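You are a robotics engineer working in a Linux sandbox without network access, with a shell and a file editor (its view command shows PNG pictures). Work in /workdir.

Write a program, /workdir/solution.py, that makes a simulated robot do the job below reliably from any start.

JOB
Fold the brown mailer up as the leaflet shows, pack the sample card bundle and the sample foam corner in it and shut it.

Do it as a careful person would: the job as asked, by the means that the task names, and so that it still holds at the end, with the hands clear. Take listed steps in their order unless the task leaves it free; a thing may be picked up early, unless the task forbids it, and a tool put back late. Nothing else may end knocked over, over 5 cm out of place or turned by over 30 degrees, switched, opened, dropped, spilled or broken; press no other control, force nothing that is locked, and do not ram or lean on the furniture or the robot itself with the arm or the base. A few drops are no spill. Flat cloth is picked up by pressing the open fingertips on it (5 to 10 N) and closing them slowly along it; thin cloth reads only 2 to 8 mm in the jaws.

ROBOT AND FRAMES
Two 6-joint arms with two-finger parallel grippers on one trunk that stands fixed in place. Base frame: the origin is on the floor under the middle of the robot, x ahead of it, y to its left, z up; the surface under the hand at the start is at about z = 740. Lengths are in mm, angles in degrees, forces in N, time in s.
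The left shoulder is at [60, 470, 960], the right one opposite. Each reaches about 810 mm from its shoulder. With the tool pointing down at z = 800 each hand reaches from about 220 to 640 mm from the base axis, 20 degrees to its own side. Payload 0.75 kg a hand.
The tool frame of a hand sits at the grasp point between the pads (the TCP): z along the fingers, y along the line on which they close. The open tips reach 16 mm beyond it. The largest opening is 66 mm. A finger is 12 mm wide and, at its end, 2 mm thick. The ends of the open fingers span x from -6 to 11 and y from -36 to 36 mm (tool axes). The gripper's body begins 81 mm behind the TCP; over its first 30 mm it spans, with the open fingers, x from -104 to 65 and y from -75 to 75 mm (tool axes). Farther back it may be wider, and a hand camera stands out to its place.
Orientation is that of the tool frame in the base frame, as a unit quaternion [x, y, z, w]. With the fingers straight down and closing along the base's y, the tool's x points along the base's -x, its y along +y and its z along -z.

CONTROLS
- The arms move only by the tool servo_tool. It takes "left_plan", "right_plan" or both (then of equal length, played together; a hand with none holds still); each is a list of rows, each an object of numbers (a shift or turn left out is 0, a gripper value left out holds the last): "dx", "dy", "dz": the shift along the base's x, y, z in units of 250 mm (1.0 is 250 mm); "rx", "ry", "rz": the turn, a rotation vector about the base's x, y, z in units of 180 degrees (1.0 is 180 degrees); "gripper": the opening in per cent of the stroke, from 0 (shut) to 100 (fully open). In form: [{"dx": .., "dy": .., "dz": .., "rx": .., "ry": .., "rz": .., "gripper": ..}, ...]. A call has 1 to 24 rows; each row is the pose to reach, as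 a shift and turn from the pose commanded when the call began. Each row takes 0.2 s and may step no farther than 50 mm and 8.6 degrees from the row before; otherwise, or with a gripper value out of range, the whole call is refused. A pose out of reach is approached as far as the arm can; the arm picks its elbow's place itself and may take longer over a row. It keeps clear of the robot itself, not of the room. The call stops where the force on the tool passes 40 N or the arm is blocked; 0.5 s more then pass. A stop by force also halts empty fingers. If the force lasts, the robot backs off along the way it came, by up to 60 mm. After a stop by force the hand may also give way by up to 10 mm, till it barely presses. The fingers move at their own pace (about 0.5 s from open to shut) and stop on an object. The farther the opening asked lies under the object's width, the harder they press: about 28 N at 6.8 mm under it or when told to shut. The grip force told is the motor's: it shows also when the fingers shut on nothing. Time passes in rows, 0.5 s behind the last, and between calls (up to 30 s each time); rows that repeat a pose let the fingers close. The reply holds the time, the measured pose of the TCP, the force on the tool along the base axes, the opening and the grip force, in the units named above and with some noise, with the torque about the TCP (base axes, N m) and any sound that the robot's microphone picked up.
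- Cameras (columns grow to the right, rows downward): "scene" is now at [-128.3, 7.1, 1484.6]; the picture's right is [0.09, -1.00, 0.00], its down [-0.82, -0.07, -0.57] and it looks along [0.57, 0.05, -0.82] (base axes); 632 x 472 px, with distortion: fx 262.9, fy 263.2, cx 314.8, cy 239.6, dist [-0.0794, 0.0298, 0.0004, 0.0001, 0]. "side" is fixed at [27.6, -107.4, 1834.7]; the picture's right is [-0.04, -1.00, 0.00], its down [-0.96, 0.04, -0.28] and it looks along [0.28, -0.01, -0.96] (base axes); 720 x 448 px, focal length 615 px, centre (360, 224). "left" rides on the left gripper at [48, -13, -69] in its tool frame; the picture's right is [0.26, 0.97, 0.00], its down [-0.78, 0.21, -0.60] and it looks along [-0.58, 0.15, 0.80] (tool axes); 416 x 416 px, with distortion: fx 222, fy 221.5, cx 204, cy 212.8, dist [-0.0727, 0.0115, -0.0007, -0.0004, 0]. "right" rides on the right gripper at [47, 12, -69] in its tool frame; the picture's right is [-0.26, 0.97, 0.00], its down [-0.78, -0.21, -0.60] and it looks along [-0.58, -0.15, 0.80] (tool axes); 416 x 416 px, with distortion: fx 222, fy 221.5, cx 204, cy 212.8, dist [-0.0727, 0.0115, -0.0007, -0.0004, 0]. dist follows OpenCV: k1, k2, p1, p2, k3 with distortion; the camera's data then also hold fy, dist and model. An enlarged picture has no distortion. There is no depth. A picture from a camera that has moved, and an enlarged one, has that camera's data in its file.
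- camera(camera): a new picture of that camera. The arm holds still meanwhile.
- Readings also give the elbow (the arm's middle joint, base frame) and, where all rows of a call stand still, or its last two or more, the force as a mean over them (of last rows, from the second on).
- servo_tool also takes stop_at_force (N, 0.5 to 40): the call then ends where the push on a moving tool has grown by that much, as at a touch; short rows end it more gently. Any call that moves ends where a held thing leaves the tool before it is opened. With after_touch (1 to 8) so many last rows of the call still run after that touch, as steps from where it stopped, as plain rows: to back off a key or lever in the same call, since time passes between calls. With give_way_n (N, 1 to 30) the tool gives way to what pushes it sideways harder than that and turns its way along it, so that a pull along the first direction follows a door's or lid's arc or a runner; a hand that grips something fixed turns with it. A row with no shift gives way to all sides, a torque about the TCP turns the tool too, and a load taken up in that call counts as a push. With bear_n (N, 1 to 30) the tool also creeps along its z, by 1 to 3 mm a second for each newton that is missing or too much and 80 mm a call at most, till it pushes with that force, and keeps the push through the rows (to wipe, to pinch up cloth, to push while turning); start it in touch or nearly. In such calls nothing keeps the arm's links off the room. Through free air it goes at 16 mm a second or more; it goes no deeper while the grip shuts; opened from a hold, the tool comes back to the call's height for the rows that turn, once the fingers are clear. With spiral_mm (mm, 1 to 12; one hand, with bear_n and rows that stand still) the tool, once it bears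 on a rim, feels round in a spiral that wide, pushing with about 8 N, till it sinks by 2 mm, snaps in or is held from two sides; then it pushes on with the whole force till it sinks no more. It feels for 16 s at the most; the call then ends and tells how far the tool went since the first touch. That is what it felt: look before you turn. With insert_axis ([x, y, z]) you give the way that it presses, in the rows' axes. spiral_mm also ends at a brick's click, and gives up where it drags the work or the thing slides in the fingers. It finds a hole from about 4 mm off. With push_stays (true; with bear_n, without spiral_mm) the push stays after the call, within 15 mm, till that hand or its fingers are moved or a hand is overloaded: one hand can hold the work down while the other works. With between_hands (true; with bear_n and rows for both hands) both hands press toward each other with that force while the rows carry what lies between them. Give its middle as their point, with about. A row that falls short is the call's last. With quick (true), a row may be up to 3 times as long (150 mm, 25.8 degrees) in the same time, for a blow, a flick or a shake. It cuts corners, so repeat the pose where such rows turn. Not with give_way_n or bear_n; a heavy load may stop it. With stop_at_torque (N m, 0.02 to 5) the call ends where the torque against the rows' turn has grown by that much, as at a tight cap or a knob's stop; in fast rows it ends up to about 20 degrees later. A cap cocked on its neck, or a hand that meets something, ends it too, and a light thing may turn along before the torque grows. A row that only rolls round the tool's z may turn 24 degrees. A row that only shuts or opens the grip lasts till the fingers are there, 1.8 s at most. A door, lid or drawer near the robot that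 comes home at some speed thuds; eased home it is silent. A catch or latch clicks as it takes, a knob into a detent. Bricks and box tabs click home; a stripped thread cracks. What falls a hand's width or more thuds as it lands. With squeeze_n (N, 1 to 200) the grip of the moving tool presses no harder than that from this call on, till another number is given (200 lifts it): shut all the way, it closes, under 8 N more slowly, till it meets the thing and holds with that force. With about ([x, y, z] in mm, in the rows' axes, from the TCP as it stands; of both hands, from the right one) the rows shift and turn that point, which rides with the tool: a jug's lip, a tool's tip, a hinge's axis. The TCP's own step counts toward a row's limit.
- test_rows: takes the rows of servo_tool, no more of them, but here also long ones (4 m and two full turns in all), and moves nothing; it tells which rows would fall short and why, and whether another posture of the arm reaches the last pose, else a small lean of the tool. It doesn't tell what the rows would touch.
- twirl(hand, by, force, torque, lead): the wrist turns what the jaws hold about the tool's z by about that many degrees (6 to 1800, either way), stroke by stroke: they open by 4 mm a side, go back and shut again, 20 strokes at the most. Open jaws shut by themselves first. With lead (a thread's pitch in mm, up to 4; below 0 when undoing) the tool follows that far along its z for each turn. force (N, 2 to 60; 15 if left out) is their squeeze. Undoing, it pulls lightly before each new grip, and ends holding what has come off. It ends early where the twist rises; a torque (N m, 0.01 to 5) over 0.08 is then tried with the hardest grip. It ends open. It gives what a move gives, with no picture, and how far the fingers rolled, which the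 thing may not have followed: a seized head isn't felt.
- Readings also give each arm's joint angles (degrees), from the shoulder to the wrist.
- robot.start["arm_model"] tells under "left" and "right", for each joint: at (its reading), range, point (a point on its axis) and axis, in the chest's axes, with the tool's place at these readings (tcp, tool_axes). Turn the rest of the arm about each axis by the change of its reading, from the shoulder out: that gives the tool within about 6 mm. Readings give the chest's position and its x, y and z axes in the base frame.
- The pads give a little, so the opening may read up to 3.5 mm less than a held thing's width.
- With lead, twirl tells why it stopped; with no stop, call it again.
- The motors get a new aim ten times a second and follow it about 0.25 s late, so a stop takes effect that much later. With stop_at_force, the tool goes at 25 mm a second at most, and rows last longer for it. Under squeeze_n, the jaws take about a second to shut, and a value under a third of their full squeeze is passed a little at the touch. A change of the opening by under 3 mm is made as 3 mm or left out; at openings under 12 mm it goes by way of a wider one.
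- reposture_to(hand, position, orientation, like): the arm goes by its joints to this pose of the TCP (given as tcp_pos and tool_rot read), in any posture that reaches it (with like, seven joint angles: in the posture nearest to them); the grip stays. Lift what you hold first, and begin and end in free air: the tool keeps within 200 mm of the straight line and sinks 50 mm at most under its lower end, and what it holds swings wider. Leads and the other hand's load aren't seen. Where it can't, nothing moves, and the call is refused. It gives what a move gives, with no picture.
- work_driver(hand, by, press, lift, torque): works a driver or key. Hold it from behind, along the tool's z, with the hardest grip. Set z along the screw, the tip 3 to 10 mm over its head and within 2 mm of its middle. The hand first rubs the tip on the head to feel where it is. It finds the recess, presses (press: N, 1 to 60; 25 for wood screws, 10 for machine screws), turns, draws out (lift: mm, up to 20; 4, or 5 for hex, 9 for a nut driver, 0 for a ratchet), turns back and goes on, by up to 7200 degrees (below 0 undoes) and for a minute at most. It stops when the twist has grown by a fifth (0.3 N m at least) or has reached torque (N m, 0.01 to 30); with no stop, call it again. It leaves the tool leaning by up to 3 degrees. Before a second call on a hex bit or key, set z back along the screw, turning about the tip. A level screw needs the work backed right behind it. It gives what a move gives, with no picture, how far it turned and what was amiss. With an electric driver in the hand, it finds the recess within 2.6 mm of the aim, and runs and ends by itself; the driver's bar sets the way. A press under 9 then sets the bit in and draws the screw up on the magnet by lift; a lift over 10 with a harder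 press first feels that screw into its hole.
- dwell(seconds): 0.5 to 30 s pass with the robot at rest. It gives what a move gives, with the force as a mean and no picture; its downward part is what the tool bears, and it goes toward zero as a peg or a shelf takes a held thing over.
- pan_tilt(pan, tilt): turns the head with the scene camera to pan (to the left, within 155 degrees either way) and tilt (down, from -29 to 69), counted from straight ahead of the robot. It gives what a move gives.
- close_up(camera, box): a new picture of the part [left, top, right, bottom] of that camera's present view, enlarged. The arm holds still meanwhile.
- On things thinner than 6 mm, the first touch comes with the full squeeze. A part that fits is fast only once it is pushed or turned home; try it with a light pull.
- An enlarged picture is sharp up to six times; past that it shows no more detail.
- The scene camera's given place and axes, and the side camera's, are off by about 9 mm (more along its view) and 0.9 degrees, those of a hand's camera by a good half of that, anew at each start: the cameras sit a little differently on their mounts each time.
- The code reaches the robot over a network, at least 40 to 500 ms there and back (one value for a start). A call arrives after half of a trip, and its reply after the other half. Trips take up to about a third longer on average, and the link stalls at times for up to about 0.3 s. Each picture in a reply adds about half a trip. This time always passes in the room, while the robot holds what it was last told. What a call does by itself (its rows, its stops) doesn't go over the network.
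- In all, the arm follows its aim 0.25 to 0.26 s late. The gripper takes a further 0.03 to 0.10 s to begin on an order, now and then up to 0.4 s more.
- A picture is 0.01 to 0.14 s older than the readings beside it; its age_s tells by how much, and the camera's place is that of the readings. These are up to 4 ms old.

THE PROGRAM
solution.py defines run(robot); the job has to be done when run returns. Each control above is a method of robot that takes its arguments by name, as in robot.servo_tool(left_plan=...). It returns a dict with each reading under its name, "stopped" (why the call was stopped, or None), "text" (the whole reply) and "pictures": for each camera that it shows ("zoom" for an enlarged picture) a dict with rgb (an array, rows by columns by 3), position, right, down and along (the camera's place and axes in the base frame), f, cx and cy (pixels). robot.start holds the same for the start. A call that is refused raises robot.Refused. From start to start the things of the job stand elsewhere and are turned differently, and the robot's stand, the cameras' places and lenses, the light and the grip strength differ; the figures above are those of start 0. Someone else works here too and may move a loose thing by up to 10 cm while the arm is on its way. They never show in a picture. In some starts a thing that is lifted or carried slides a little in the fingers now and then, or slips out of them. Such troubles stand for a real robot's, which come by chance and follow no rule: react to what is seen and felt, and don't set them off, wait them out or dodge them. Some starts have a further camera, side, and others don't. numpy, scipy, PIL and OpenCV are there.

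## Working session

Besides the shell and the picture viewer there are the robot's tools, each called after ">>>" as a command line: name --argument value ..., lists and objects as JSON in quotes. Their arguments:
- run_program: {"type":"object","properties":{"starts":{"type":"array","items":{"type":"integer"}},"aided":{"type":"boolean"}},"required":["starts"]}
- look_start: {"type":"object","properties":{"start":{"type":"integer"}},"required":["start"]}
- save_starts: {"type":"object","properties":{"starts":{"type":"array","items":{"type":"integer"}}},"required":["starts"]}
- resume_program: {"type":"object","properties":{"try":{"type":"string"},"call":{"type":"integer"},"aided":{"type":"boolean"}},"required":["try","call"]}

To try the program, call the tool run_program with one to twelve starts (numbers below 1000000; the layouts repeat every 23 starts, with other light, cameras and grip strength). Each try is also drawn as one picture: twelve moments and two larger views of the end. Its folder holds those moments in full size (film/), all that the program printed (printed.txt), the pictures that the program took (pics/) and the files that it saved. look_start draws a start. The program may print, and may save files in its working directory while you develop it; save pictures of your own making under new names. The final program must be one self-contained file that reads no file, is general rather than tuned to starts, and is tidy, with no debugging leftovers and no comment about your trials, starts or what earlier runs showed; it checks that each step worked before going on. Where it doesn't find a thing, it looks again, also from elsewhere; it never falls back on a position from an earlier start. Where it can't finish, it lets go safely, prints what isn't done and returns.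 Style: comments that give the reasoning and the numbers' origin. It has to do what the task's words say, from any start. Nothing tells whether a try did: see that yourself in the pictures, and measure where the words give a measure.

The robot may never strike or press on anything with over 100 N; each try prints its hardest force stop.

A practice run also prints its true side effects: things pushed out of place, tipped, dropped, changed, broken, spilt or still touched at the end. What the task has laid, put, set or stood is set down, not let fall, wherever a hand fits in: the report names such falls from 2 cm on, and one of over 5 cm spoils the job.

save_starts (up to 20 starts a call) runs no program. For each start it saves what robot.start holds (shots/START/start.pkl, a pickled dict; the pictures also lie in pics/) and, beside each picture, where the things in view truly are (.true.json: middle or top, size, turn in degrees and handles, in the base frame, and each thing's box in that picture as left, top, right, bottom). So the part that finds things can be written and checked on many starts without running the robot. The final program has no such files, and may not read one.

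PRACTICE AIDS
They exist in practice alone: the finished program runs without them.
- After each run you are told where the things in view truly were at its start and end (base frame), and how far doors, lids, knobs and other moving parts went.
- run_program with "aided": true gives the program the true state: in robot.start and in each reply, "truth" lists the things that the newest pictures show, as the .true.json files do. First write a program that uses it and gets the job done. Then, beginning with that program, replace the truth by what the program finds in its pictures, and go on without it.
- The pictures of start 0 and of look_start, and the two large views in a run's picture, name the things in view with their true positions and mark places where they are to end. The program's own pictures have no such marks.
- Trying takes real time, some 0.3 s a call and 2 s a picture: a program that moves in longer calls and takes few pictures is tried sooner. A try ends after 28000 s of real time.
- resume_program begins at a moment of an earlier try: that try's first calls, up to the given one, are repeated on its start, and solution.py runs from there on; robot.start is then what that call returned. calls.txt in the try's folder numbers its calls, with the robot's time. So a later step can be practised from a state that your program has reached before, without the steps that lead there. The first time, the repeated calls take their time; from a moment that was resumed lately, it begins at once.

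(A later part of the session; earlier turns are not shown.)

```bash
cd /workdir; cat src/h_fold.py
```

```text
# ---------------------------------------------------------------- folding
def flank(hand):
    """The hand leaning so far outward that the finger's flank, not its end, bears on a double wall."""
    return aim([-1.3 * SIDE[hand], 0.1, -1], [0, -1, 0])


class Folder(Hands):
    def handles(self, goal):
        """For each hand a spot and an orientation to slide the mailer by: easy here and at the goal, and far apart."""
        folds, ends, options = self.mailer.folds, (self.mailer, goal), {}
        for hand, s in SIDE.items():
            leaning = [aim([0.1, 0.45 * s, -1], camera) for camera in ([0, -s, 0], [-1, 0, 0])]
            choices = [((s * x, y, 5), R) for x, y, creases in (
                (30, 15, []), (70, 15, [f'{hand} front ear', f'{hand} back ear']), (125, -15, [f'{hand} outer']), (125, 35, [f'{hand} outer']),
                (195, 0, [f'{hand} outer', f'{hand} inner']), (115, 85, ['back']), (60, 88, ['back']), (55, 170, ['back']))
                if all(abs(folds[name]) < 8 for name in creases) for R in leaning]
            if folds[f'{hand} inner'] + folds[f'{hand} top'] > 160:
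                choices = [((s * 75, -24, 65), self.mailer.axes @ flank(hand))]
            options[hand] = [(self.comfort(hand, [self.handle_way(m, *choice, -10) for m in ends], ends), choice) for choice in choices]

        def merit(pair):
            (left_margin, left), (right_margin, right) = pair
            apart = min((m.world(left[0]) - m.world(right[0]))[1] for m in ends)
            margins = np.array([left_margin, right_margin, (apart - 120) / 2])
            return (np.minimum(margins, 10) + 2 * np.minimum(margins, 0)).sum() + 0.04 * min(apart, 260)

        return [choice for _, choice in max(itertools.product(*options.values()), key=merit)]

    def handle_way(self, mailer, spot, R, lift=0, push=(0, 0, 0)):
        """A hand on a double wall turns with the mailer; a fingertip on a flat panel need not."""
        if spot[2] > 5:
            R = yawed(mailer.yaw - self.mailer.yaw) @ R
        return Way(mailer.world(spot) + lift * UP - R @ TIP, R, 0, push)

    def drag(self, goal):
        """Slides the mailer toward a place with both hands, turning it by 40 degrees at most."""
        start = self.mailer
        goal = start.toward(goal, min(1, 40 / max(abs(wrap(goal.yaw - start.yaw)), 1)))
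        handles = dict(zip(HANDS, self.handles(goal)))
        self.say('drag', *[h[0] for h in handles.values()])

        def at(hand, mailer, lift=0, push=(0, 0, 0)):
            return self.handle_way(mailer, *handles[hand], lift, push)

        self.swing(**{hand: at(hand, start, 105) for hand in HANDS})
        self.move({hand: [at(hand, start, 11)] for hand in HANDS})
        for hand in HANDS:
            self.press(hand, at(hand, start, 0, -13 * UP))
        along = {hand: at(hand, goal).p - at(hand, start).p for hand in HANDS}
        parts = np.linspace(0, 1, 2 + int(max(map(np.linalg.norm, along.values())) / 9))[1:]
        # The soft arms are led by the 3 N that the sliding takes.
        push = {hand: 3 * way / max(np.linalg.norm(way), 15) - 13 * UP for hand, way in along.items()}
        self.move({hand: [at(hand, start.toward(goal, part), 0, push[hand]) for part in parts] for hand in HANDS}, free=False)
        for hand in HANDS:
            self.shift(hand, 15 * UP, step=6, free=False)
        self.move({hand: [at(hand, goal, 105)] for hand in HANDS})
        self.rest(*HANDS)
        self.mailer = goal
        self.look()

    def place(self, goal, within=12):
        """Slides the mailer until it is near a place; a pull that left it short is made so much longer the next time."""
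        target = goal
        for _ in range(6):
            if self.mailer.off(goal) < within:
                return
            if self.mailer.off(goal) < 20 and self.mailer.off(target) < 20:
                target = Mailer(goal.x + (target.x - self.mailer.x) / 2, goal.y + (target.y - self.mailer.y) / 2, goal.yaw)
            self.drag(target)
        if self.mailer.off(goal) > 2 * within:
            raise Failed('the mailer could not be slid into place')

    def grip_at(self, crease, outward, camera):
        """Poses with one fingertip at a crease and the hand tilted away from the other finger."""
        crease, outward = np.array([*crease, 4.0]), np.array([*outward, 0.0])

        def grip(tilt, opening, width=None, inset=0, lift=0, force=0):
            R = rot(np.cross(outward, UP), tilt) @ aim(-UP, camera)
            return self.way(crease - inset * outward + lift * UP, R, opening, finger(R, -outward, width or opening), -force * UP)

        return grip

    def land(self, hand, grip, inset, force, clear=0.8):
        """Stands the inner fingertip on its spot with the outer one just off the table; returns that tilt.

        The board is 3 mm thick, which is less than 3 degrees across the open hand, so the level is found by touch.
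        """
        inward = self.mailer.axes.T @ (grip(0, OPEN, inset=1).p - grip(0, OPEN).p)
        spot = self.mailer.local(grip(0, OPEN, inset=inset).p + grip(0, OPEN).R @ TIP) + OPEN / 2 * inward

        def tips():
            R = self.arm[hand].pose()[1]
            return [self.where(hand, finger(R, self.mailer.axes @ inward * s, OPEN)) for s in (1, -1)]

        # The probing is done 4 mm farther out, where the outer finger is sure to find the table.
        self.swing(**{hand: grip(-2, OPEN, inset=inset - 4, lift=100)})
        self.settle(hand, grip(2, OPEN, inset=inset - 4, lift=12))
        self.press(hand, grip(2, OPEN, inset=inset - 4, force=14))
        board = tips()[0]
        self.touch(hand, grip(-6, OPEN, inset=inset - 4, force=9))
        wanted = np.clip(np.degrees((tips()[1][2] - board[2]) / OPEN) + clear, -2.8, -1)
        level, miss = wanted, (spot - board) @ inward - 4
        for _ in range(4):
            self.arm[hand].trim = self.arm[hand].trim + self.mailer.axes @ inward * miss
            self.touch(hand, grip(level + 1, OPEN, inset=inset, lift=8))
            self.press(hand, grip(level, OPEN, inset=inset, force=force))
            inner, outer = tips()
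            miss, tilt = (spot - inner) @ inward, np.degrees((outer[2] - inner[2]) / OPEN)
            self.say('landed', inner - spot, tilt, wanted, self.arm[hand].force)
            if tilt > wanted + 1.4:                  # the outer finger stands on the board's edge
                spot, miss = spot - 1.5 * inward, miss - 1.5
                continue
            level += wanted - tilt
            if abs(miss) < 1.8:
                break
        return level

    def first_lift(self, hand, grip, span, tilt, force=21):
        """Bites a flat panel between its crease and its free edge, span mm away, and tilts it up.

        Only the friction of the inner fingertip holds against the squeeze, so that is limited to 0.6 of the push.
        """
        while tilt > 25 and self.comfort(hand, [grip(tilt + 3, OPEN)]) == -np.inf:
            tilt -= 3
        level, shut = self.land(hand, grip, 1, force), span - 14
        self.touch(hand, *[grip(level, shut, (OPEN + span) / 2, inset=1, force=force)] * 2, steady=True, squeeze_n=0.6 * force)
        held = self.arm[hand].width
        self.say('bitten', held, self.reply[hand + '_grip_force'], self.arm[hand].force)
        if held > span - 11:
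            self.touch(hand, grip(tilt, shut, held, force=0.75 * force), turn=6)
            self.say('tilted', self.arm[hand].width, self.reply[hand + '_grip_force'], self.arm[hand].force)
            # Leaning by over 40 degrees, a fingertip catches in the board and would carry it off.
            self.touch(hand, grip(25, shut, held, force=12), turn=6)
        self.shift(hand, 0 * UP, OPEN, free=False, squeeze_n=200)
        self.shift(hand, 10 * UP, free=False)
        self.go(hand, grip(25, OPEN, lift=110))

    def side_way(self, hand, u, z, lean, opening, outer=False, Y=-12, push=(0, 0, 0), lift=0):
        """A pose for a side wall: the inner (or outer) fingertip u mm out from the middle, the hand leaning outward."""
        s = SIDE[hand]
        R = aim([-s * np.tan(np.radians(lean)), 0.08, -1], [0, 1, 0])
        return self.way([s * u, Y, z], R, opening, finger(R, [s if outer else -s, 0, 0], opening), push)

    def raise_side(self, hand):
        def at(radius, angle, opening=OPEN):
            return self.side_way(hand, HALF_X + radius * np.cos(np.radians(angle)), radius * np.sin(np.radians(angle)), 44, opening, True, Y=0)

        self.swing(**{hand: at(175, 31, 40)})
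        self.go(hand, at(145, 8, 40))
        self.touch(hand, at(138, 2, 40), at(79, 3, 40), step=9)
        self.note('under')
        for part in ((at(70, 15, 40), at(58, 28, 46)), (at(52, 45, 60),), (at(52, 62), at(54, 76))):
            self.touch(hand, *part, step=6)
            self.note('raised')
        self.touch(hand, at(60, 50), at(110, 28), step=14)
        self.go(hand, at(175, 36), at(205, 46))

    def roll_side(self, hand):
        s = SIDE[hand]

        def at(u, z, lean, opening, force=0):
            R = aim([-s * np.tan(np.radians(lean)), 0.22, -1], [0, 1, 0])
            return self.way([s * u, 10, z], R, opening, finger(R, [-s, 0, 0], opening), -force * UP)

        if self.mailer.folds[f'{hand} top'] < 20:
            start, over = (200, 76, 1), ((160, 85, 3), (107, 92, 7), (90, 88, 15), (74, 81, 24))
        else:
            # A wall that has sprung back lies like a roof; the outer finger has to pass under its ridge.
            start, over = (105, 82, 24), ((88, 77, 25), (74, 76, 25))
        self.swing(**{hand: at(200, 170, 1, OPEN)})
        self.go(hand, at(*start, OPEN))
        # The outer finger stands the outer wall upright first, or the inner wall would come down on top of an ear.
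        self.touch(hand, *[at(*place, OPEN) for place in over], at(62, 75, 25, OPEN), at(61, 74, 25, 52), at(60, 74, 25, 41), step=5, turn=3)
        self.note('roll 74')
        self.touch(hand, at(60, 62, 15, 39), at(61, 51, 8, 37), step=5, turn=3)
        self.note('roll 61')
        self.touch(hand, at(66, 46, 5, 32), at(74, 45, 2, 24), at(80, 46, 0, 17), at(86, 47, 0, 6, 2),
                   *[at(89, 47, 0, 0, 5)] * 3, step=5, turn=3)
        self.note('roll 89')

    def seat_side(self, hand):
        """While one hand squeezes the double wall, the other presses its ridge down until the tabs click.

        The jaws creep shut on three boards, 9 mm; if they stay wider, an ear is caught and pressing would only crush it.
        """
        s, other = SIDE[hand], OTHER[hand]
        for _ in range(6):
            if self.arm[hand].width > 9:
                self.wait(1)
        if self.arm[hand].width > 14:
            return
        middle = self.where(hand)
        lean, turn = np.radians([70, 35])
        fingers = [s * np.sin(lean) * np.cos(turn), np.sin(lean) * np.sin(turn), -np.cos(lean)]
        R = rot(fingers, 12 * s) @ aim(fingers, -UP)

        def at(back, lift, force=0):
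            return self.way([middle[0] + 7 * s, middle[1] - 48, 75 + lift] - back * R[:, 2], R, 0, push=-force * UP)

        self.reposture(other, at(120, 30).p, at(120, 30).R, -1)
        self.go(other, at(50, 10), at(0, 9), step=20)
        self.note('over')
        clicks, self.patience = self.clicks, self.patience + 1
        self.press(other, at(0, 0, 8))
        self.touch(other, at(0, -1, 22))
        # The squeeze holds the wall and the ears by friction, so it is eased as the tabs go down into their slots.
        p, grip = self.arm[hand].pose(self.arm[hand].wanted)
        for squeeze in (9, 5, 3):
            self.touch(hand, *[Way(p, grip, 0, -7 * UP)] * 3, squeeze_n=squeeze)
        self.foot(hand, 'eased')
        self.touch(hand, *[Way(p, grip, 20)] * 3, squeeze_n=200)
        self.foot(hand, 'opened')
        # The readings run some 6 N above the push, and the robot stops at 40 N.
        for force in (25, 28, 31, 34):
            if self.clicks > clicks or not self.touch(other, at(0, -2, force)):
                break
            self.foot(hand, 'pressed %d' % force)
        self.shift(other, 7 * UP, step=6, free=False)
        self.go(other, at(50, 6), at(120, 30))

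    def hook_lid(self):
        """One finger slides under the lifted wing and raises the lid far enough for the hand to get behind it."""
        def at(X, angle, lean=44, lift=0):
            # The tip keeps to the lower half of the gap under the wing; on the table it would jam.
            a, height = np.radians(angle), lift + 0.25 * min(self.mailer.folds['left wing'], 22) * (angle == 0) + 1.5 * (angle > 0)
            R = rot([1, 0, 0], 0.4 * angle) @ aim([np.tan(np.radians(lean)), 0, -1], [0, 1, 0])
            return self.way([X, HALF_Y + 122 * np.cos(a), height + 122 * np.sin(a)], R, 40, finger(R, [-1, 0, 0], 40))

        self.swing(left=at(-200, 0, lift=95))
        self.go('left', at(-160, 0, lift=10))
        self.touch('left', at(-150, 0), at(-108, 0), step=9)
        self.note('under')
        self.touch('left', at(-98, 8, 48), at(-92, 20, 55), at(-90, 35, 60), at(-90, 57, 60), step=9)
        self.note('hooked')
        self.touch('left', at(-92, 32, 60), at(-125, 12, 52), step=14)
        self.go('left', at(-190, 14, 52), at(-220, 14, 52, 70))

    def fold_back(self):
        def at(angle, radius, back, X=-56, force=0):
            a = np.radians(angle)
            return self.way([X, HALF_Y + radius * np.cos(a), 1.5 + radius * np.sin(a)], aim(-np.array(back), -UP), 0,
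                            push=force * np.array([0, -np.sin(a), np.cos(a)]))

        low, flat, steep = (-0.75, 0.38, 0.55), (-0.85, 0.45, 0.28), (-0.65, 0.55, 0.52)
        self.swing(left=at(29, 220, low, -150))
        self.go('left', at(8, 190, low, -115))
        self.touch('left', at(8.3, 177, low, -66), step=10)
        self.note('in')
        self.touch('left', at(20, 172, flat), at(33, 150, flat), at(45, 110, flat, force=1), at(58, 82, flat, force=1),
                   at(70, 68, flat, -50, 2), step=12)
        self.note('70')
        self.touch('left', at(85, 55, steep, -25, 3), at(100, 52, steep, -5, 4), at(114, 50, steep, 0, 6), at(128, 50, steep, 0, 10))
        self.note('over')
        self.touch('left', at(110, 51, steep, 0), at(85, 55, steep, -20), at(52, 60, steep), step=12)
        self.go('left', at(45, 150, steep, -200))

    def raise_front(self, hand):
        """Shuts the hand over the lifted wall, whose edge rides up the outer finger; True if it did."""
        grip = self.grip_at((SIDE[hand] * 48, -HALF_Y), (0, -1), [SIDE[hand], 0, 0])
        self.swing(**{hand: grip(-1, OPEN, inset=3, lift=110)})
        self.settle(hand, grip(-1, OPEN, inset=3, lift=45))
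        self.press(hand, grip(-1, OPEN, inset=3, force=10))
        self.touch(hand, *[grip(-1, w, inset=3, force=10) for w in (58, 50, 40, 30, 20, 12)])
        self.note('shut %.0f' % self.reply[hand + '_grip_force'])
        stood = self.arm[hand].width < 25
        if stood:
            self.touch(hand, grip(15, 12, inset=3, force=10))
        self.touch(hand, grip(0, 60, inset=6, lift=8), step=10)
        self.go(hand, grip(0, 60, inset=6, lift=100))
        return stood

    def overfold_front(self, hand):
        s = SIDE[hand]
        R = aim([-0.1 * s, 0.28, -1], [s, 0, 0])

        def at(angle, radius=50, force=0):
            a = np.radians(angle)
            return self.way([35 * s, -HALF_Y - radius * np.cos(a), 1.5 + radius * np.sin(a)], R, 0, push=force * np.array([0, np.sin(a), np.cos(a)]))

        self.swing(**{hand: at(60, 140)})
        self.go(hand, at(50, 100), at(29, 64))
        self.touch(hand, at(33, 54), at(45, 42, 1), at(70, 42, 1), at(100, 47, 3), at(130, force=5), step=8)
        self.note('130')
        self.touch(hand, at(143, force=13), at(154, force=24), step=3)
        self.note('152')
        self.touch(hand, at(140), at(110), at(80), at(60), step=14)
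        self.go(hand, at(70, 140))

    def sweep_front_ear(self, hand):
        """Leads the ear past a right angle with one finger's inner face, low down, or the wall would fold instead."""
        s = SIDE[hand]

        def at(angle, radius=40, z=10, opening=34):
            a, roll = np.radians([angle, np.clip(angle, -30, 90)])
            ahead = np.array([-s * np.sin(roll), np.cos(roll), 0])
            R = aim([0, np.interp(angle, [45, 95, 115], [0.14, 0, -0.15]), -1], [s * np.cos(roll), np.sin(roll), 0])
            return self.way([s * (90 + radius * np.cos(a)), radius * np.sin(a) - HALF_Y, z], R, opening, finger(R, -ahead, opening))

        self.swing(**{hand: at(-62, 42, 110, 50)})
        self.go(hand, at(-62, 42, 14, 50), step=20)
        self.touch(hand, *[at(a) for a in (-30, 0, 30, 60, 90, 112)], step=7, turn=7)
        self.note('112')
        self.touch(hand, at(90), at(65), at(42), step=12, turn=8)
        self.go(hand, at(42, 40, 85))

    def pinch_front_ear(self, hand):
        """One finger takes the ear on round while the other backs the wall, which would keep any outward bend."""
        s = SIDE[hand]
        R = aim([-0.2 * s, 0, -1], [s, 0, 0])

        def at(angle, radius, behind, z=34):
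            a = np.radians(angle)
            opening = radius * np.sin(a) + behind
            return self.way([s * (90 + radius * np.cos(a)), radius * np.sin(a) - HALF_Y, z], R, opening, finger(R, [0, 1, 0], opening))

        # The wall leans out by up to 19 mm at its top; the finger keeps clear of that until it is behind the wall.
        self.go(hand, at(10, 42, 26, 85), at(10, 42, 26), step=25)
        self.follow(hand, at(50, 34, 26), at(80, 32, 26), at(97, 32, 24))
        self.note('97')
        self.follow(hand, at(104, 32, 8), at(130, 32, 4))
        self.note('130')
        self.arm[hand].trim = self.arm[hand].trim / 2
        # 11 mm are the two boards and the wedge of a fold of 170 degrees, which springs back to a right angle.
        self.touch(hand, at(150, 33, 2), *[at(163, 34, 1)] * 3, step=7)
        self.note('pinched')
        self.arm[hand].trim = np.zeros(3)
        self.touch(hand, at(150, 33, 2), at(125, 32, 4), at(95, 32, 6), at(60, 36, 14), step=10)
        self.go(hand, at(55, 40, 14, 130))

    def fold_front_ear(self, hand):
        self.sweep_front_ear(hand)
        self.pinch_front_ear(hand)

    def fold_back_ear(self, hand):
        s = SIDE[hand]

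        def at(angle, radius=42, up=18, lift=0):
            lean = np.interp(angle, [90, 160], [0, 1])
            R = aim([-s * (0.8 - 0.45 * lean), 0.12 * lean, -1], [s, 0, 0])
            return self.way(self.mailer.but({f'{hand} back ear': angle}).on(f'{hand} back ear', s * (90 + radius), HALF_Y + up) + lift * UP, R, 0)

        def point(X, Y, z):
            return self.way([s * X, Y, z], aim([-s * 0.8, 0, -1], [s, 0, 0]), 0)

        self.swing(**{hand: point(230, 92, 110)})
        self.go(hand, point(175, 92, 14))
        self.touch(hand, point(134, 90, 10), step=10)
        self.touch(hand, *[at(a, 44, 12) for a in (0, 25, 50)])
        self.note('50')
        self.touch(hand, *[at(a) for a in (75, 100, 125)])
        self.note('125')
        self.touch(hand, at(150))
        self.note('150')
        self.touch(hand, at(115), at(90), at(60, 50), step=12, turn=8)
        self.go(hand, at(45, 75, lift=85))

    def clamp_ear(self, hand):
        """Grips a back ear and presses it down on the base: that stands the back wall upright and pins the mailer."""
        s, ear = SIDE[hand], f'{hand} back ear'
        now = self.mailer.folds['back']

        def at(wall, opening, lift=0, force=0):
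            point = self.mailer.but({'back': wall, ear: 90}).on(ear, s * 123, HALF_Y + 22)
            R = aim([0, np.interp(wall, [55, 90], [0.05, 0.27]), -1], [0, 1, 0])
            return self.way(point + lift * UP, R, opening, push=-force * UP)

        self.swing(**{hand: at(now, 50, 90)})
        self.go(hand, at(now, 50), step=20)
        self.touch(hand, at(now, 0), at(now, 0), at(now, 0), steady=True)
        self.note('gripped')
        self.touch(hand, *[at(wall, 0, force=force) for wall, force in zip(np.linspace(now, 92, 4)[1:], (4, 8, 20))])
        self.note('clamped')

    def hold_edge(self, hand, Y, force):
        """Bears on a double wall's outer edge with the flank lying flat, clear of the lid and its wings."""
        s = SIDE[hand]
        self.hold(hand, (s * 87, Y, 69), aim([-3.7 * s, 0, -1], [0, -1, 0]), force)

    def hold_wall(self, hand, Y, force):
        """Bears on a double wall with the finger's flank; its thin end would cut into the narrow top strip."""
        s = SIDE[hand]
        self.hold(hand, (s * 75, Y, 65), flank(hand), force)

    def wing_way(self, hand, angle, radius, opening, lift=0):
        """The front fingertip on a circle round the wing's crease, which moves forward as the lid gives.

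        While it pushes forward it keeps low, near the lid's hinge, or the lid would fold instead of the wing;
        as the push turns inward it climbs away from the wing's rounded lower edge.
        """
        s, a = SIDE[hand], np.radians(angle)
        R = aim([-1.8 * s, 0, -1], [s, 0, 0])
        Y = HALF_Y - np.interp(angle, [0, 30, 60, 100], [0, 6, 6, 0]) - radius * np.sin(a)
        return self.way([s * (82 + radius * np.cos(a)), Y, lift + np.interp(angle, [15, 45, 65, 100], [89, 96, 103, 108])], R, opening,
                        finger(R, [0, -1, 0], opening))

    def pinch_wing(self, hand):
        """One finger sweeps the wing round while the other stays behind the lid; True if they then pinch the two flat."""
        def at(*place):
            return self.wing_way(hand, *place)

        self.swing(**{hand: at(-10, 130, 0, 110)})
        self.go(hand, at(-20, 75, 0, 40), at(-28, 40, 0))
        self.follow(hand, at(0, 36, 0), at(25, 34, 22), at(45, 31, 36))
        self.note('45')
        self.follow(hand, at(65, 31, 48), at(85, 33, 54))
        self.note('85')
        self.follow(hand, at(108, 35, 54), at(132, 37, 48))
        self.note('132')
        self.arm[hand].trim = self.arm[hand].trim / 2
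        self.touch(hand, at(155, 37, 26), *[at(175, 37, 0)] * 3, step=9)
        self.shift(hand, 0 * UP, free=False)
        self.note('pinched')
        return 3.5 < self.arm[hand].width < 12       # two boards read 6 mm

    def release_wing(self, hand):
        def at(*place):
            return self.wing_way(hand, *place)

        self.arm[hand].trim = np.zeros(3)
        self.touch(hand, at(172, 37, 12), at(150, 40, 32), at(120, 48, 60), at(85, 56, 66, 8), step=14)
        self.go(hand, at(30, 110, 66, 80))

    @staticmethod
    def lid_spot(hand, lid, flap, reach):
        """The place on the outside of the flap (reach > 0) or of the lid (reach < 0), counted from their crease."""
        a, b = np.radians([lid, lid + flap * (reach > 0)])
        return np.array([SIDE[hand] * 15, HALF_Y - 109.5 * np.sin(a) - reach * np.sin(b) + 1.5 * np.cos(b),
                         64.4 + 109.5 * np.cos(a) + reach * np.cos(b) + 1.5 * np.sin(b)])

    def lid_way(self, hand, point, lean, opening, front=True, force=0):
        """The front (or back) fingertip at a point; high up the hand leans toward its shoulder to stay in reach."""
        s = SIDE[hand]
        R = aim([-s * np.interp(point[2], [90, 160], [0.2, 0.6]), np.tan(np.radians(lean)), -1], [s, 0, 0])
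        return self.way(point, R, opening, finger(R, [0, -1 if front else 1, 0], opening), -force * UP)

    def fold_flap(self, hand):
        def at(flap, reach=42, lean=0):
            return self.lid_way(hand, self.lid_spot(hand, 3, flap, reach), lean, 0)

        self.swing(**{hand: at(0, 85)})
        self.go(hand, at(-20, 75), at(-28, 46), step=25)
        self.follow(hand, *[at(flap) for flap in (0, 25, 50, 75)])
        self.note('75')
        self.follow(hand, at(97, 40, 5), at(118, 40, 12))
        self.note('118')
        self.arm[hand].trim = np.zeros(3)
        self.touch(hand, at(90), at(60, 46), step=14)
        self.go(hand, at(45, 90))

    def open_lid(self, hand):
        """Pushes a lid that hangs half shut back upright by the flap's free edge, with the finger's flank under that."""
        def at(lid, clear=0):
            edge = self.lid_spot(hand, lid, self.mailer.folds['flap'], 58)
            return self.lid_way(hand, edge + [0, -2 - clear, -14], 35, 0)

        lid = self.mailer.folds['lid']
        start = at(lid, 22)
        self.swing(**{hand: Way(start.p + 95 * UP, start.R, 0)})
        self.go(hand, start, step=25)
        self.follow(hand, *[at(angle) for angle in np.linspace(lid, -9, 6)], step=12, give=10)
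        self.note('opened')
        self.shift(hand, [0, -60, 0], step=15, free=False)
        self.shift(hand, [SIDE[hand] * 150, 0, 20])

    def shut_lid(self, hand):
        """The front finger bends the flap and leads the lid down; the back finger then cradles the lid against it."""
        def spot(*place):
            return self.lid_spot(hand, *place)

        def at(*place):
            return self.lid_way(hand, *place)

        def cradle(lid, flap, reach, back):
            point = spot(lid, flap, reach)
            gap = spot(lid, flap, -back) - point
            return at(point, np.degrees(np.arctan2(gap[2], gap[1])), min(np.linalg.norm(gap), OPEN))

        lid, flap = self.mailer.folds['lid'], self.mailer.folds['flap']
        self.swing(**{hand: at(spot(lid, flap, 42) + 55 * UP, -5, 54)})
        self.go(hand, at(spot(lid, flap - 15, 48), -8, 54), step=25)
        self.follow(hand, at(spot(lid + 3, 85, 40), -10, 54), at(spot(lid + 2, 104, 40), -12, 49))
        self.note('0/104')
        self.follow(hand, cradle(lid + 4, 112, 39, 30), cradle(max(lid + 4, 22), 113, 38, 33))
        self.note('22/113')
        self.follow(hand, cradle(36, 115, 38, 40), cradle(50, 118, 38, 48))
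        self.note('50/118')
        self.follow(hand, cradle(58, 118, 36, 48), cradle(67, 112, 28, 48))
        self.note('67/112')
        # The jaws open only little by little, so that the lid cannot spring up and let the flap out again.
        self.touch(hand, at(spot(72, 0, -44), 3, 50, False, 2), at(spot(80, 0, -40), -5, 56, False, 4))
        self.note('80')
        self.touch(hand, at(spot(90, 0, -38), -5, OPEN, False, 11))
        self.note('90')
        # The other hand leaves first, outward, while this one keeps the box down.
        self.shift(OTHER[hand], [SIDE[hand] * -8, 0, 4], step=4, free=False)
        self.shift(OTHER[hand], [SIDE[hand] * -50, 0, 25], step=15)
        self.note('left')
        self.touch(hand, at(spot(90, 0, -38) + 25 * UP, -5, OPEN, False))
        self.go(hand, at(spot(90, 0, -38) + 110 * UP, -5, OPEN, False))
```

```bash
cd /workdir; cat src/j_job.py
```

```text
# ---------------------------------------------------------------- the job
class Job(Packer):
    def work_place(self, x, y, yaw, footholds):
        """The place nearest to x, y at which the fingertips find the table under the given spots of the mailer."""
        def cost(place):
            short = 6 - depth_in(self.room.table, place.world([(*spot, 0) for spot in footholds])).min()
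            return 20 * max(short, 0) + 2 * abs(place.x - x) + abs(place.y - y)

        return min((Mailer(x + dx, y + dy, yaw) for dx in range(0, 31, 10) for dy in range(-100, 1, 10)), key=cost)

    @staticmethod
    def swept(stations):
        """Points of the flat blank's outline as it is slid through some places."""
        corners = np.vstack([panel['outline'] for panel in PANELS.values()])
        corners = np.c_[corners, np.zeros(len(corners))]
        return np.vstack([a.toward(b, part).world(corners) for a, b in zip(stations, stations[1:]) for part in np.linspace(0.15, 1, 7)])

    def route(self, goal):
        """Places to slide the blank through so that its lid passes the leaflet."""
        start = self.mailer
        routes = [[goal]] + [[Mailer(start.x, y, yaw), goal] for y in (goal.y, goal.y + 45) for yaw in (start.yaw, goal.yaw)]
        return max(routes, key=lambda route: min(self.room.off_leaflet(self.swept([start] + route)), 10) - 2 * len(route))

    def clear(self):
        for hand in HANDS:
            if self.arm[hand].push.any():
                self.let_go(hand)
        self.rest(*HANDS)

    def attempt(self, act, place=None):
        """Does a step with the mailer in its place, anew if it was moved meanwhile, and takes the hands away.

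        One stop may be the joints' friction; at the second the step is broken off. Returns whether it was carried out.
        """
        for _ in range(4):
            trouble, done, self.patience = None, False, 1
            try:
                if place:
                    self.place(place)
                done = act() is not False
            except (Moved, Blocked) as reason:
                trouble = reason
            self.patience = np.inf
            if trouble:
                self.say('TROUBLE', trouble)
                self.retreat()
            self.clear()
            if not isinstance(trouble, Moved):
                return done
            self.look()
        raise trouble

    def crease(self, name, least, expected, place, act, tries=4):
        """Works a crease, with the mailer in its place, until it is seen to stay folded by at least so much."""
        while self.mailer.folds[name] < least:
            if tries == 0:
                raise Failed(f'the {name} panel does not stay folded')
            tries -= 1
            self.look(expected if self.attempt(act, place) else {}, [name])

    def loosen(self, name, least, most, hand, place, crease, outward, camera, span):
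        """Lifts a flat panel toward most degrees, again and again, until it stays off the table by least."""
        def act():
            self.first_lift(hand, self.grip_at(crease, outward, camera), span, min(54, most - max(self.mailer.folds[name], 0)))

        self.crease(name, least, {name: least + 5}, place, act, 6)

    def make_space(self):
        self.for_back = self.work_place(338, 112, -65, [(60, -120), (-150, 178)])
        self.for_front = self.work_place(395, 10, -90, [(-232, -26), (232, -26), (-125, -95), (125, -95)])
        self.for_box = self.work_place(345, self.for_front.y, -90, [(-235, 0), (235, 0)])
        self.for_ears = Mailer(self.for_box.x - 7, self.for_box.y, -94)
        route = self.route(self.for_back)
        lying = self.swept([self.mailer] + route)
        later = self.swept([self.for_back, self.for_front, self.for_box])
        for name in PACKING:
            self.put_aside(name, np.vstack([lying, later[later[:, 0] < 540]]))
        self.look()
        for place in self.route(self.for_back)[:-1]:
            self.place(place, 25)

    def raise_back_wall(self):
        def act():
            self.hold('right', (75, -41), aim([-0.75, 0, -1], [0, -1, 0]), 20)
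            if self.mailer.folds['back'] < 16:
                self.hook_lid()
            self.fold_back()

        # The front wall's first lift needs the room that the lid will take.
        self.loosen('front', 22, 68, 'left', self.for_back, (60, -HALF_Y), (0, -1), [-1, 0, 0], 63)
        self.loosen('left wing', 10, 45, 'left', self.for_back, (-82, 178), (-1, 0), [0, 1, 0], 56)
        self.crease('back', 44, {'back': 58}, self.for_back, act)

    def raise_front_wall(self):
        def act():
            self.hold('right', (76, 20), aim([-0.75, 0.05, -1], [1, 0, 0]), 19)
            if self.mailer.folds['front'] > 42 or self.raise_front('left'):
                self.overfold_front('left')

        # So do the first lifts of the inner walls need the room that the ears will take.
        for hand, s in SIDE.items():
            self.loosen(f'{hand} inner', 14, 60, hand, self.for_front, (s * 163.1, -26), (s, 0), [0, -1, 0], 63)
        self.crease('front', 72, {'front': 84, 'left front ear': -30, 'right front ear': -30}, self.for_front, act)

    def fold_ears(self):
        beside_left = ((-75, 30), aim([0.75, 0, -1], [-0.87, -0.5, 0]))
        for hand, wall, place, fold, holder in (
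                ('left', 'front', self.for_front, self.fold_front_ear, ((66, 5), aim([-0.7, 0, -1], [1, 0, 0]))),
                ('right', 'front', self.for_front, self.fold_front_ear, beside_left),
                ('right', 'back', self.for_ears, self.fold_back_ear, beside_left),
                ('left', 'back', self.for_ears, self.fold_back_ear, ((20, 0), aim([-0.2, 0, -1], [-1, 0, 0])))):
            ear = f'{hand} {wall} ear'
            self.crease(ear, 68, {ear: 86}, place, lambda: (self.hold(OTHER[hand], *holder, 20), fold(hand)))

    def build_right(self):
        self.clamp_ear('left')
        self.roll_side('right')
        self.shift('left', 0 * UP, 30)
        self.shift('left', [0, -25, 110])

    def build_left(self):
        self.hold('right', (46, 2), aim([-0.22, 0.28, -1], [0, 1, 0]), 24)
        if self.mailer.folds['left outer'] < 20:
            self.raise_side('left')
        self.roll_side('left')
        self.shift('right', [4, 0, 14], step=6, free=False)
        self.shift('right', [25, -15, 75])
        self.shift('right', [60, -40, 20])

    def build_side(self, hand, roll):
        outer, top, inner = (f'{hand} {part}' for part in ('outer', 'top', 'inner'))
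        upright = dict.fromkeys((outer, top, inner, 'front', 'back', f'{hand} front ear', f'{hand} back ear'), 90)

        def act():
            # Under a wall that has sprung back there is no room for a finger to slide the mailer by.
            self.place(self.for_front, 12 if self.mailer.folds[top] < 20 else 40)
            roll()
            self.seat_side(hand)
            self.shift(hand, 0 * UP, OPEN)
            self.shift(hand, [0, -20, 90])

        for _ in range(3):
            # A wall that is not locked springs back, its top strip creased or not, and so does the back wall.
            back = min(self.mailer.folds['back'] + 8, 90)
            sprung = [{outer: 50, top: 39, inner: 71, 'back': back}, {outer: 50, top: 2, inner: 64, 'back': back}]
            self.attempt(act)
            if self.look_among([upright, {}] + sprung, [f'{hand} wing']) is upright:
                # The tabs have caught; a push on the middle of the wall takes them right home.
                self.attempt(lambda: self.hold_wall(hand, -10, 24))
                return self.look(upright)
            self.look({}, [outer, 'back'])
        raise Failed(f'the {hand} wall is not locked')

    def build_right_side(self):
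        def act():
            self.hold('left', (-12, 0), aim([0.22, 0, -1], [1, -0.2, 0]), 22)
            self.raise_side('right')

        self.crease('right outer', 20, {'right outer': 34}, self.for_front, act)
        self.look({}, ['back'])
        self.build_side('right', self.build_right)

    def pack_both(self):
        self.place(self.for_box)
        self.make_room(self.pack('card bundle'))
        self.lift_off('left')
        self.pack('foam corner')
        self.lift_off('right')

    def survey_lid(self, expected):
        """Measures the lid, its flap and its wings by their silhouettes; returns the scene camera's view.

        From the front a leaning lid looks like a folded flap, so the right hand's camera adds a view from the side.
        A wing that is folded far enough shows in neither, and keeps its expected angle unless it is seen to stand out.
        """
        front = self.look(expected)
        self.swing(right=self.way([265, -10, 300], aim([-0.15, 0, -1], [1, 0, 0]), OPEN))
        side = self.hand_view('right')
        side = View(side.data, white_balance(side)).at(side.position, side.axes)
        self.rest('right')
        self.mailer = fit_lid([front, side], self.mailer)
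        self.say('lid', *[self.mailer.folds[name] for name in carried('lid')])
        return front

    def crease_lid(self):
        """Does whatever is still to do until the lid stands upright with its wings and its flap folded in."""
        def upright():
            self.hold_edge('left', -10, 18)
            self.open_lid('right')

        def right_wing():
            self.hold_wall('left', -20, 20)
            pinched = self.pinch_wing('right')
            self.release_wing('right')
            return pinched

        def left_wing_and_flap():
            self.hold_wall('right', -20, 20)
            pinched = self.pinch_wing('left')
            if pinched:
                self.touch('left', Way(*self.arm['left'].pose(), 0, -7 * UP))
                self.let_go('right')
                self.fold_flap('right')
                self.rest('right')
            self.release_wing('left')
            return pinched

        for _ in range(8):
            folds = self.mailer.folds
            if folds['lid'] > 20:
                act, expected = upright, {}
            elif folds['right wing'] < 85:
                act, expected = right_wing, {'right wing': 95}
            elif folds['left wing'] < 85 or folds['flap'] < 48:
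                act, expected = left_wing_and_flap, {'left wing': 102}
            else:
                return
            self.survey_lid(expected if self.attempt(act, self.for_box) else {})
        raise Failed('the wings and the flap do not stay folded')

    def fold_wings(self):
        self.survey_lid({'left wing': 0, 'right wing': 0})
        self.crease_lid()

    def is_flush(self, view):
        """Shut, the top is one evenly lit plane right up to the front wall.

        The flap of a lid that is 6 mm ajar shows as a strip half as bright as the top.
        """
        top = view.project(self.mailer.world(np.stack(np.broadcast_arrays(np.arange(-70, 71, 2), np.arange(-51, 47, 2)[:, None], 66), -1)))
        rows = np.percentile(sample(view.bright, top), 80, axis=1)      # passes over the print
        self.say('flush?', rows.min() / rows.max())
        return rows.min() > 0.8 * rows.max()

    def shut(self):
        tucked = False
        for _ in range(5):
            if tucked:                               # the flap is inside, so a push on the lid is all that is missing
                self.attempt(lambda: self.hold('right', (10, -30, 66), aim([-0.2, 0, -1], [1, 0, 0]), 14))
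            else:
                self.crease_lid()
                self.attempt(lambda: (self.hold_edge('left', -10, 18), self.shut_lid('right')), self.for_box)
            view = self.survey_lid({'flap': 90})
            folds = self.mailer.folds
            tucked = folds['lid'] > 66 and min(folds['flap'], folds['left wing'], folds['right wing']) > 70
            if tucked and folds['lid'] > 84 and self.is_flush(view):
                return
        raise Failed('the lid is not shut')

    def steps(self):
        return [('cal', 'finding the mailer', self.prepare),
                ('space', 'making room', self.make_space),
                ('back', 'raising the back wall', self.raise_back_wall),
                ('front', 'raising the front wall', self.raise_front_wall),
                ('ears', 'folding the ears in', self.fold_ears),
                ('right', 'locking the right wall', self.build_right_side),
                ('left', 'locking the left wall', lambda: self.build_side('left', self.build_left)),
                ('packed', 'packing the card bundle and the foam corner', self.pack_both),
                ('wings', 'folding the wings and the flap in', self.fold_wings),
                ('shut', 'shutting the lid', self.shut)]

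    def back_off(self):
        """Lets go by undoing the last moves, which also puts back what a hand carries, and takes the hands away."""
        self.patience = np.inf
        with contextlib.suppress(Failed, self.robot.Refused):
            self.retreat()
            for hand in HANDS:
                self.reposture(hand, REST[hand], DOWN)


def run(robot):
    job = Job(robot)
    steps = job.steps()
    for number, (_, _, step) in enumerate(steps):
        try:
            step()
        except (Failed, robot.Refused) as reason:
            job.back_off()
            print(f'Stopped: {reason}. Not done:', ', '.join(title for _, title, _ in steps[number:]) + '.')
            return
    print('The mailer is folded, packed and shut.')
```

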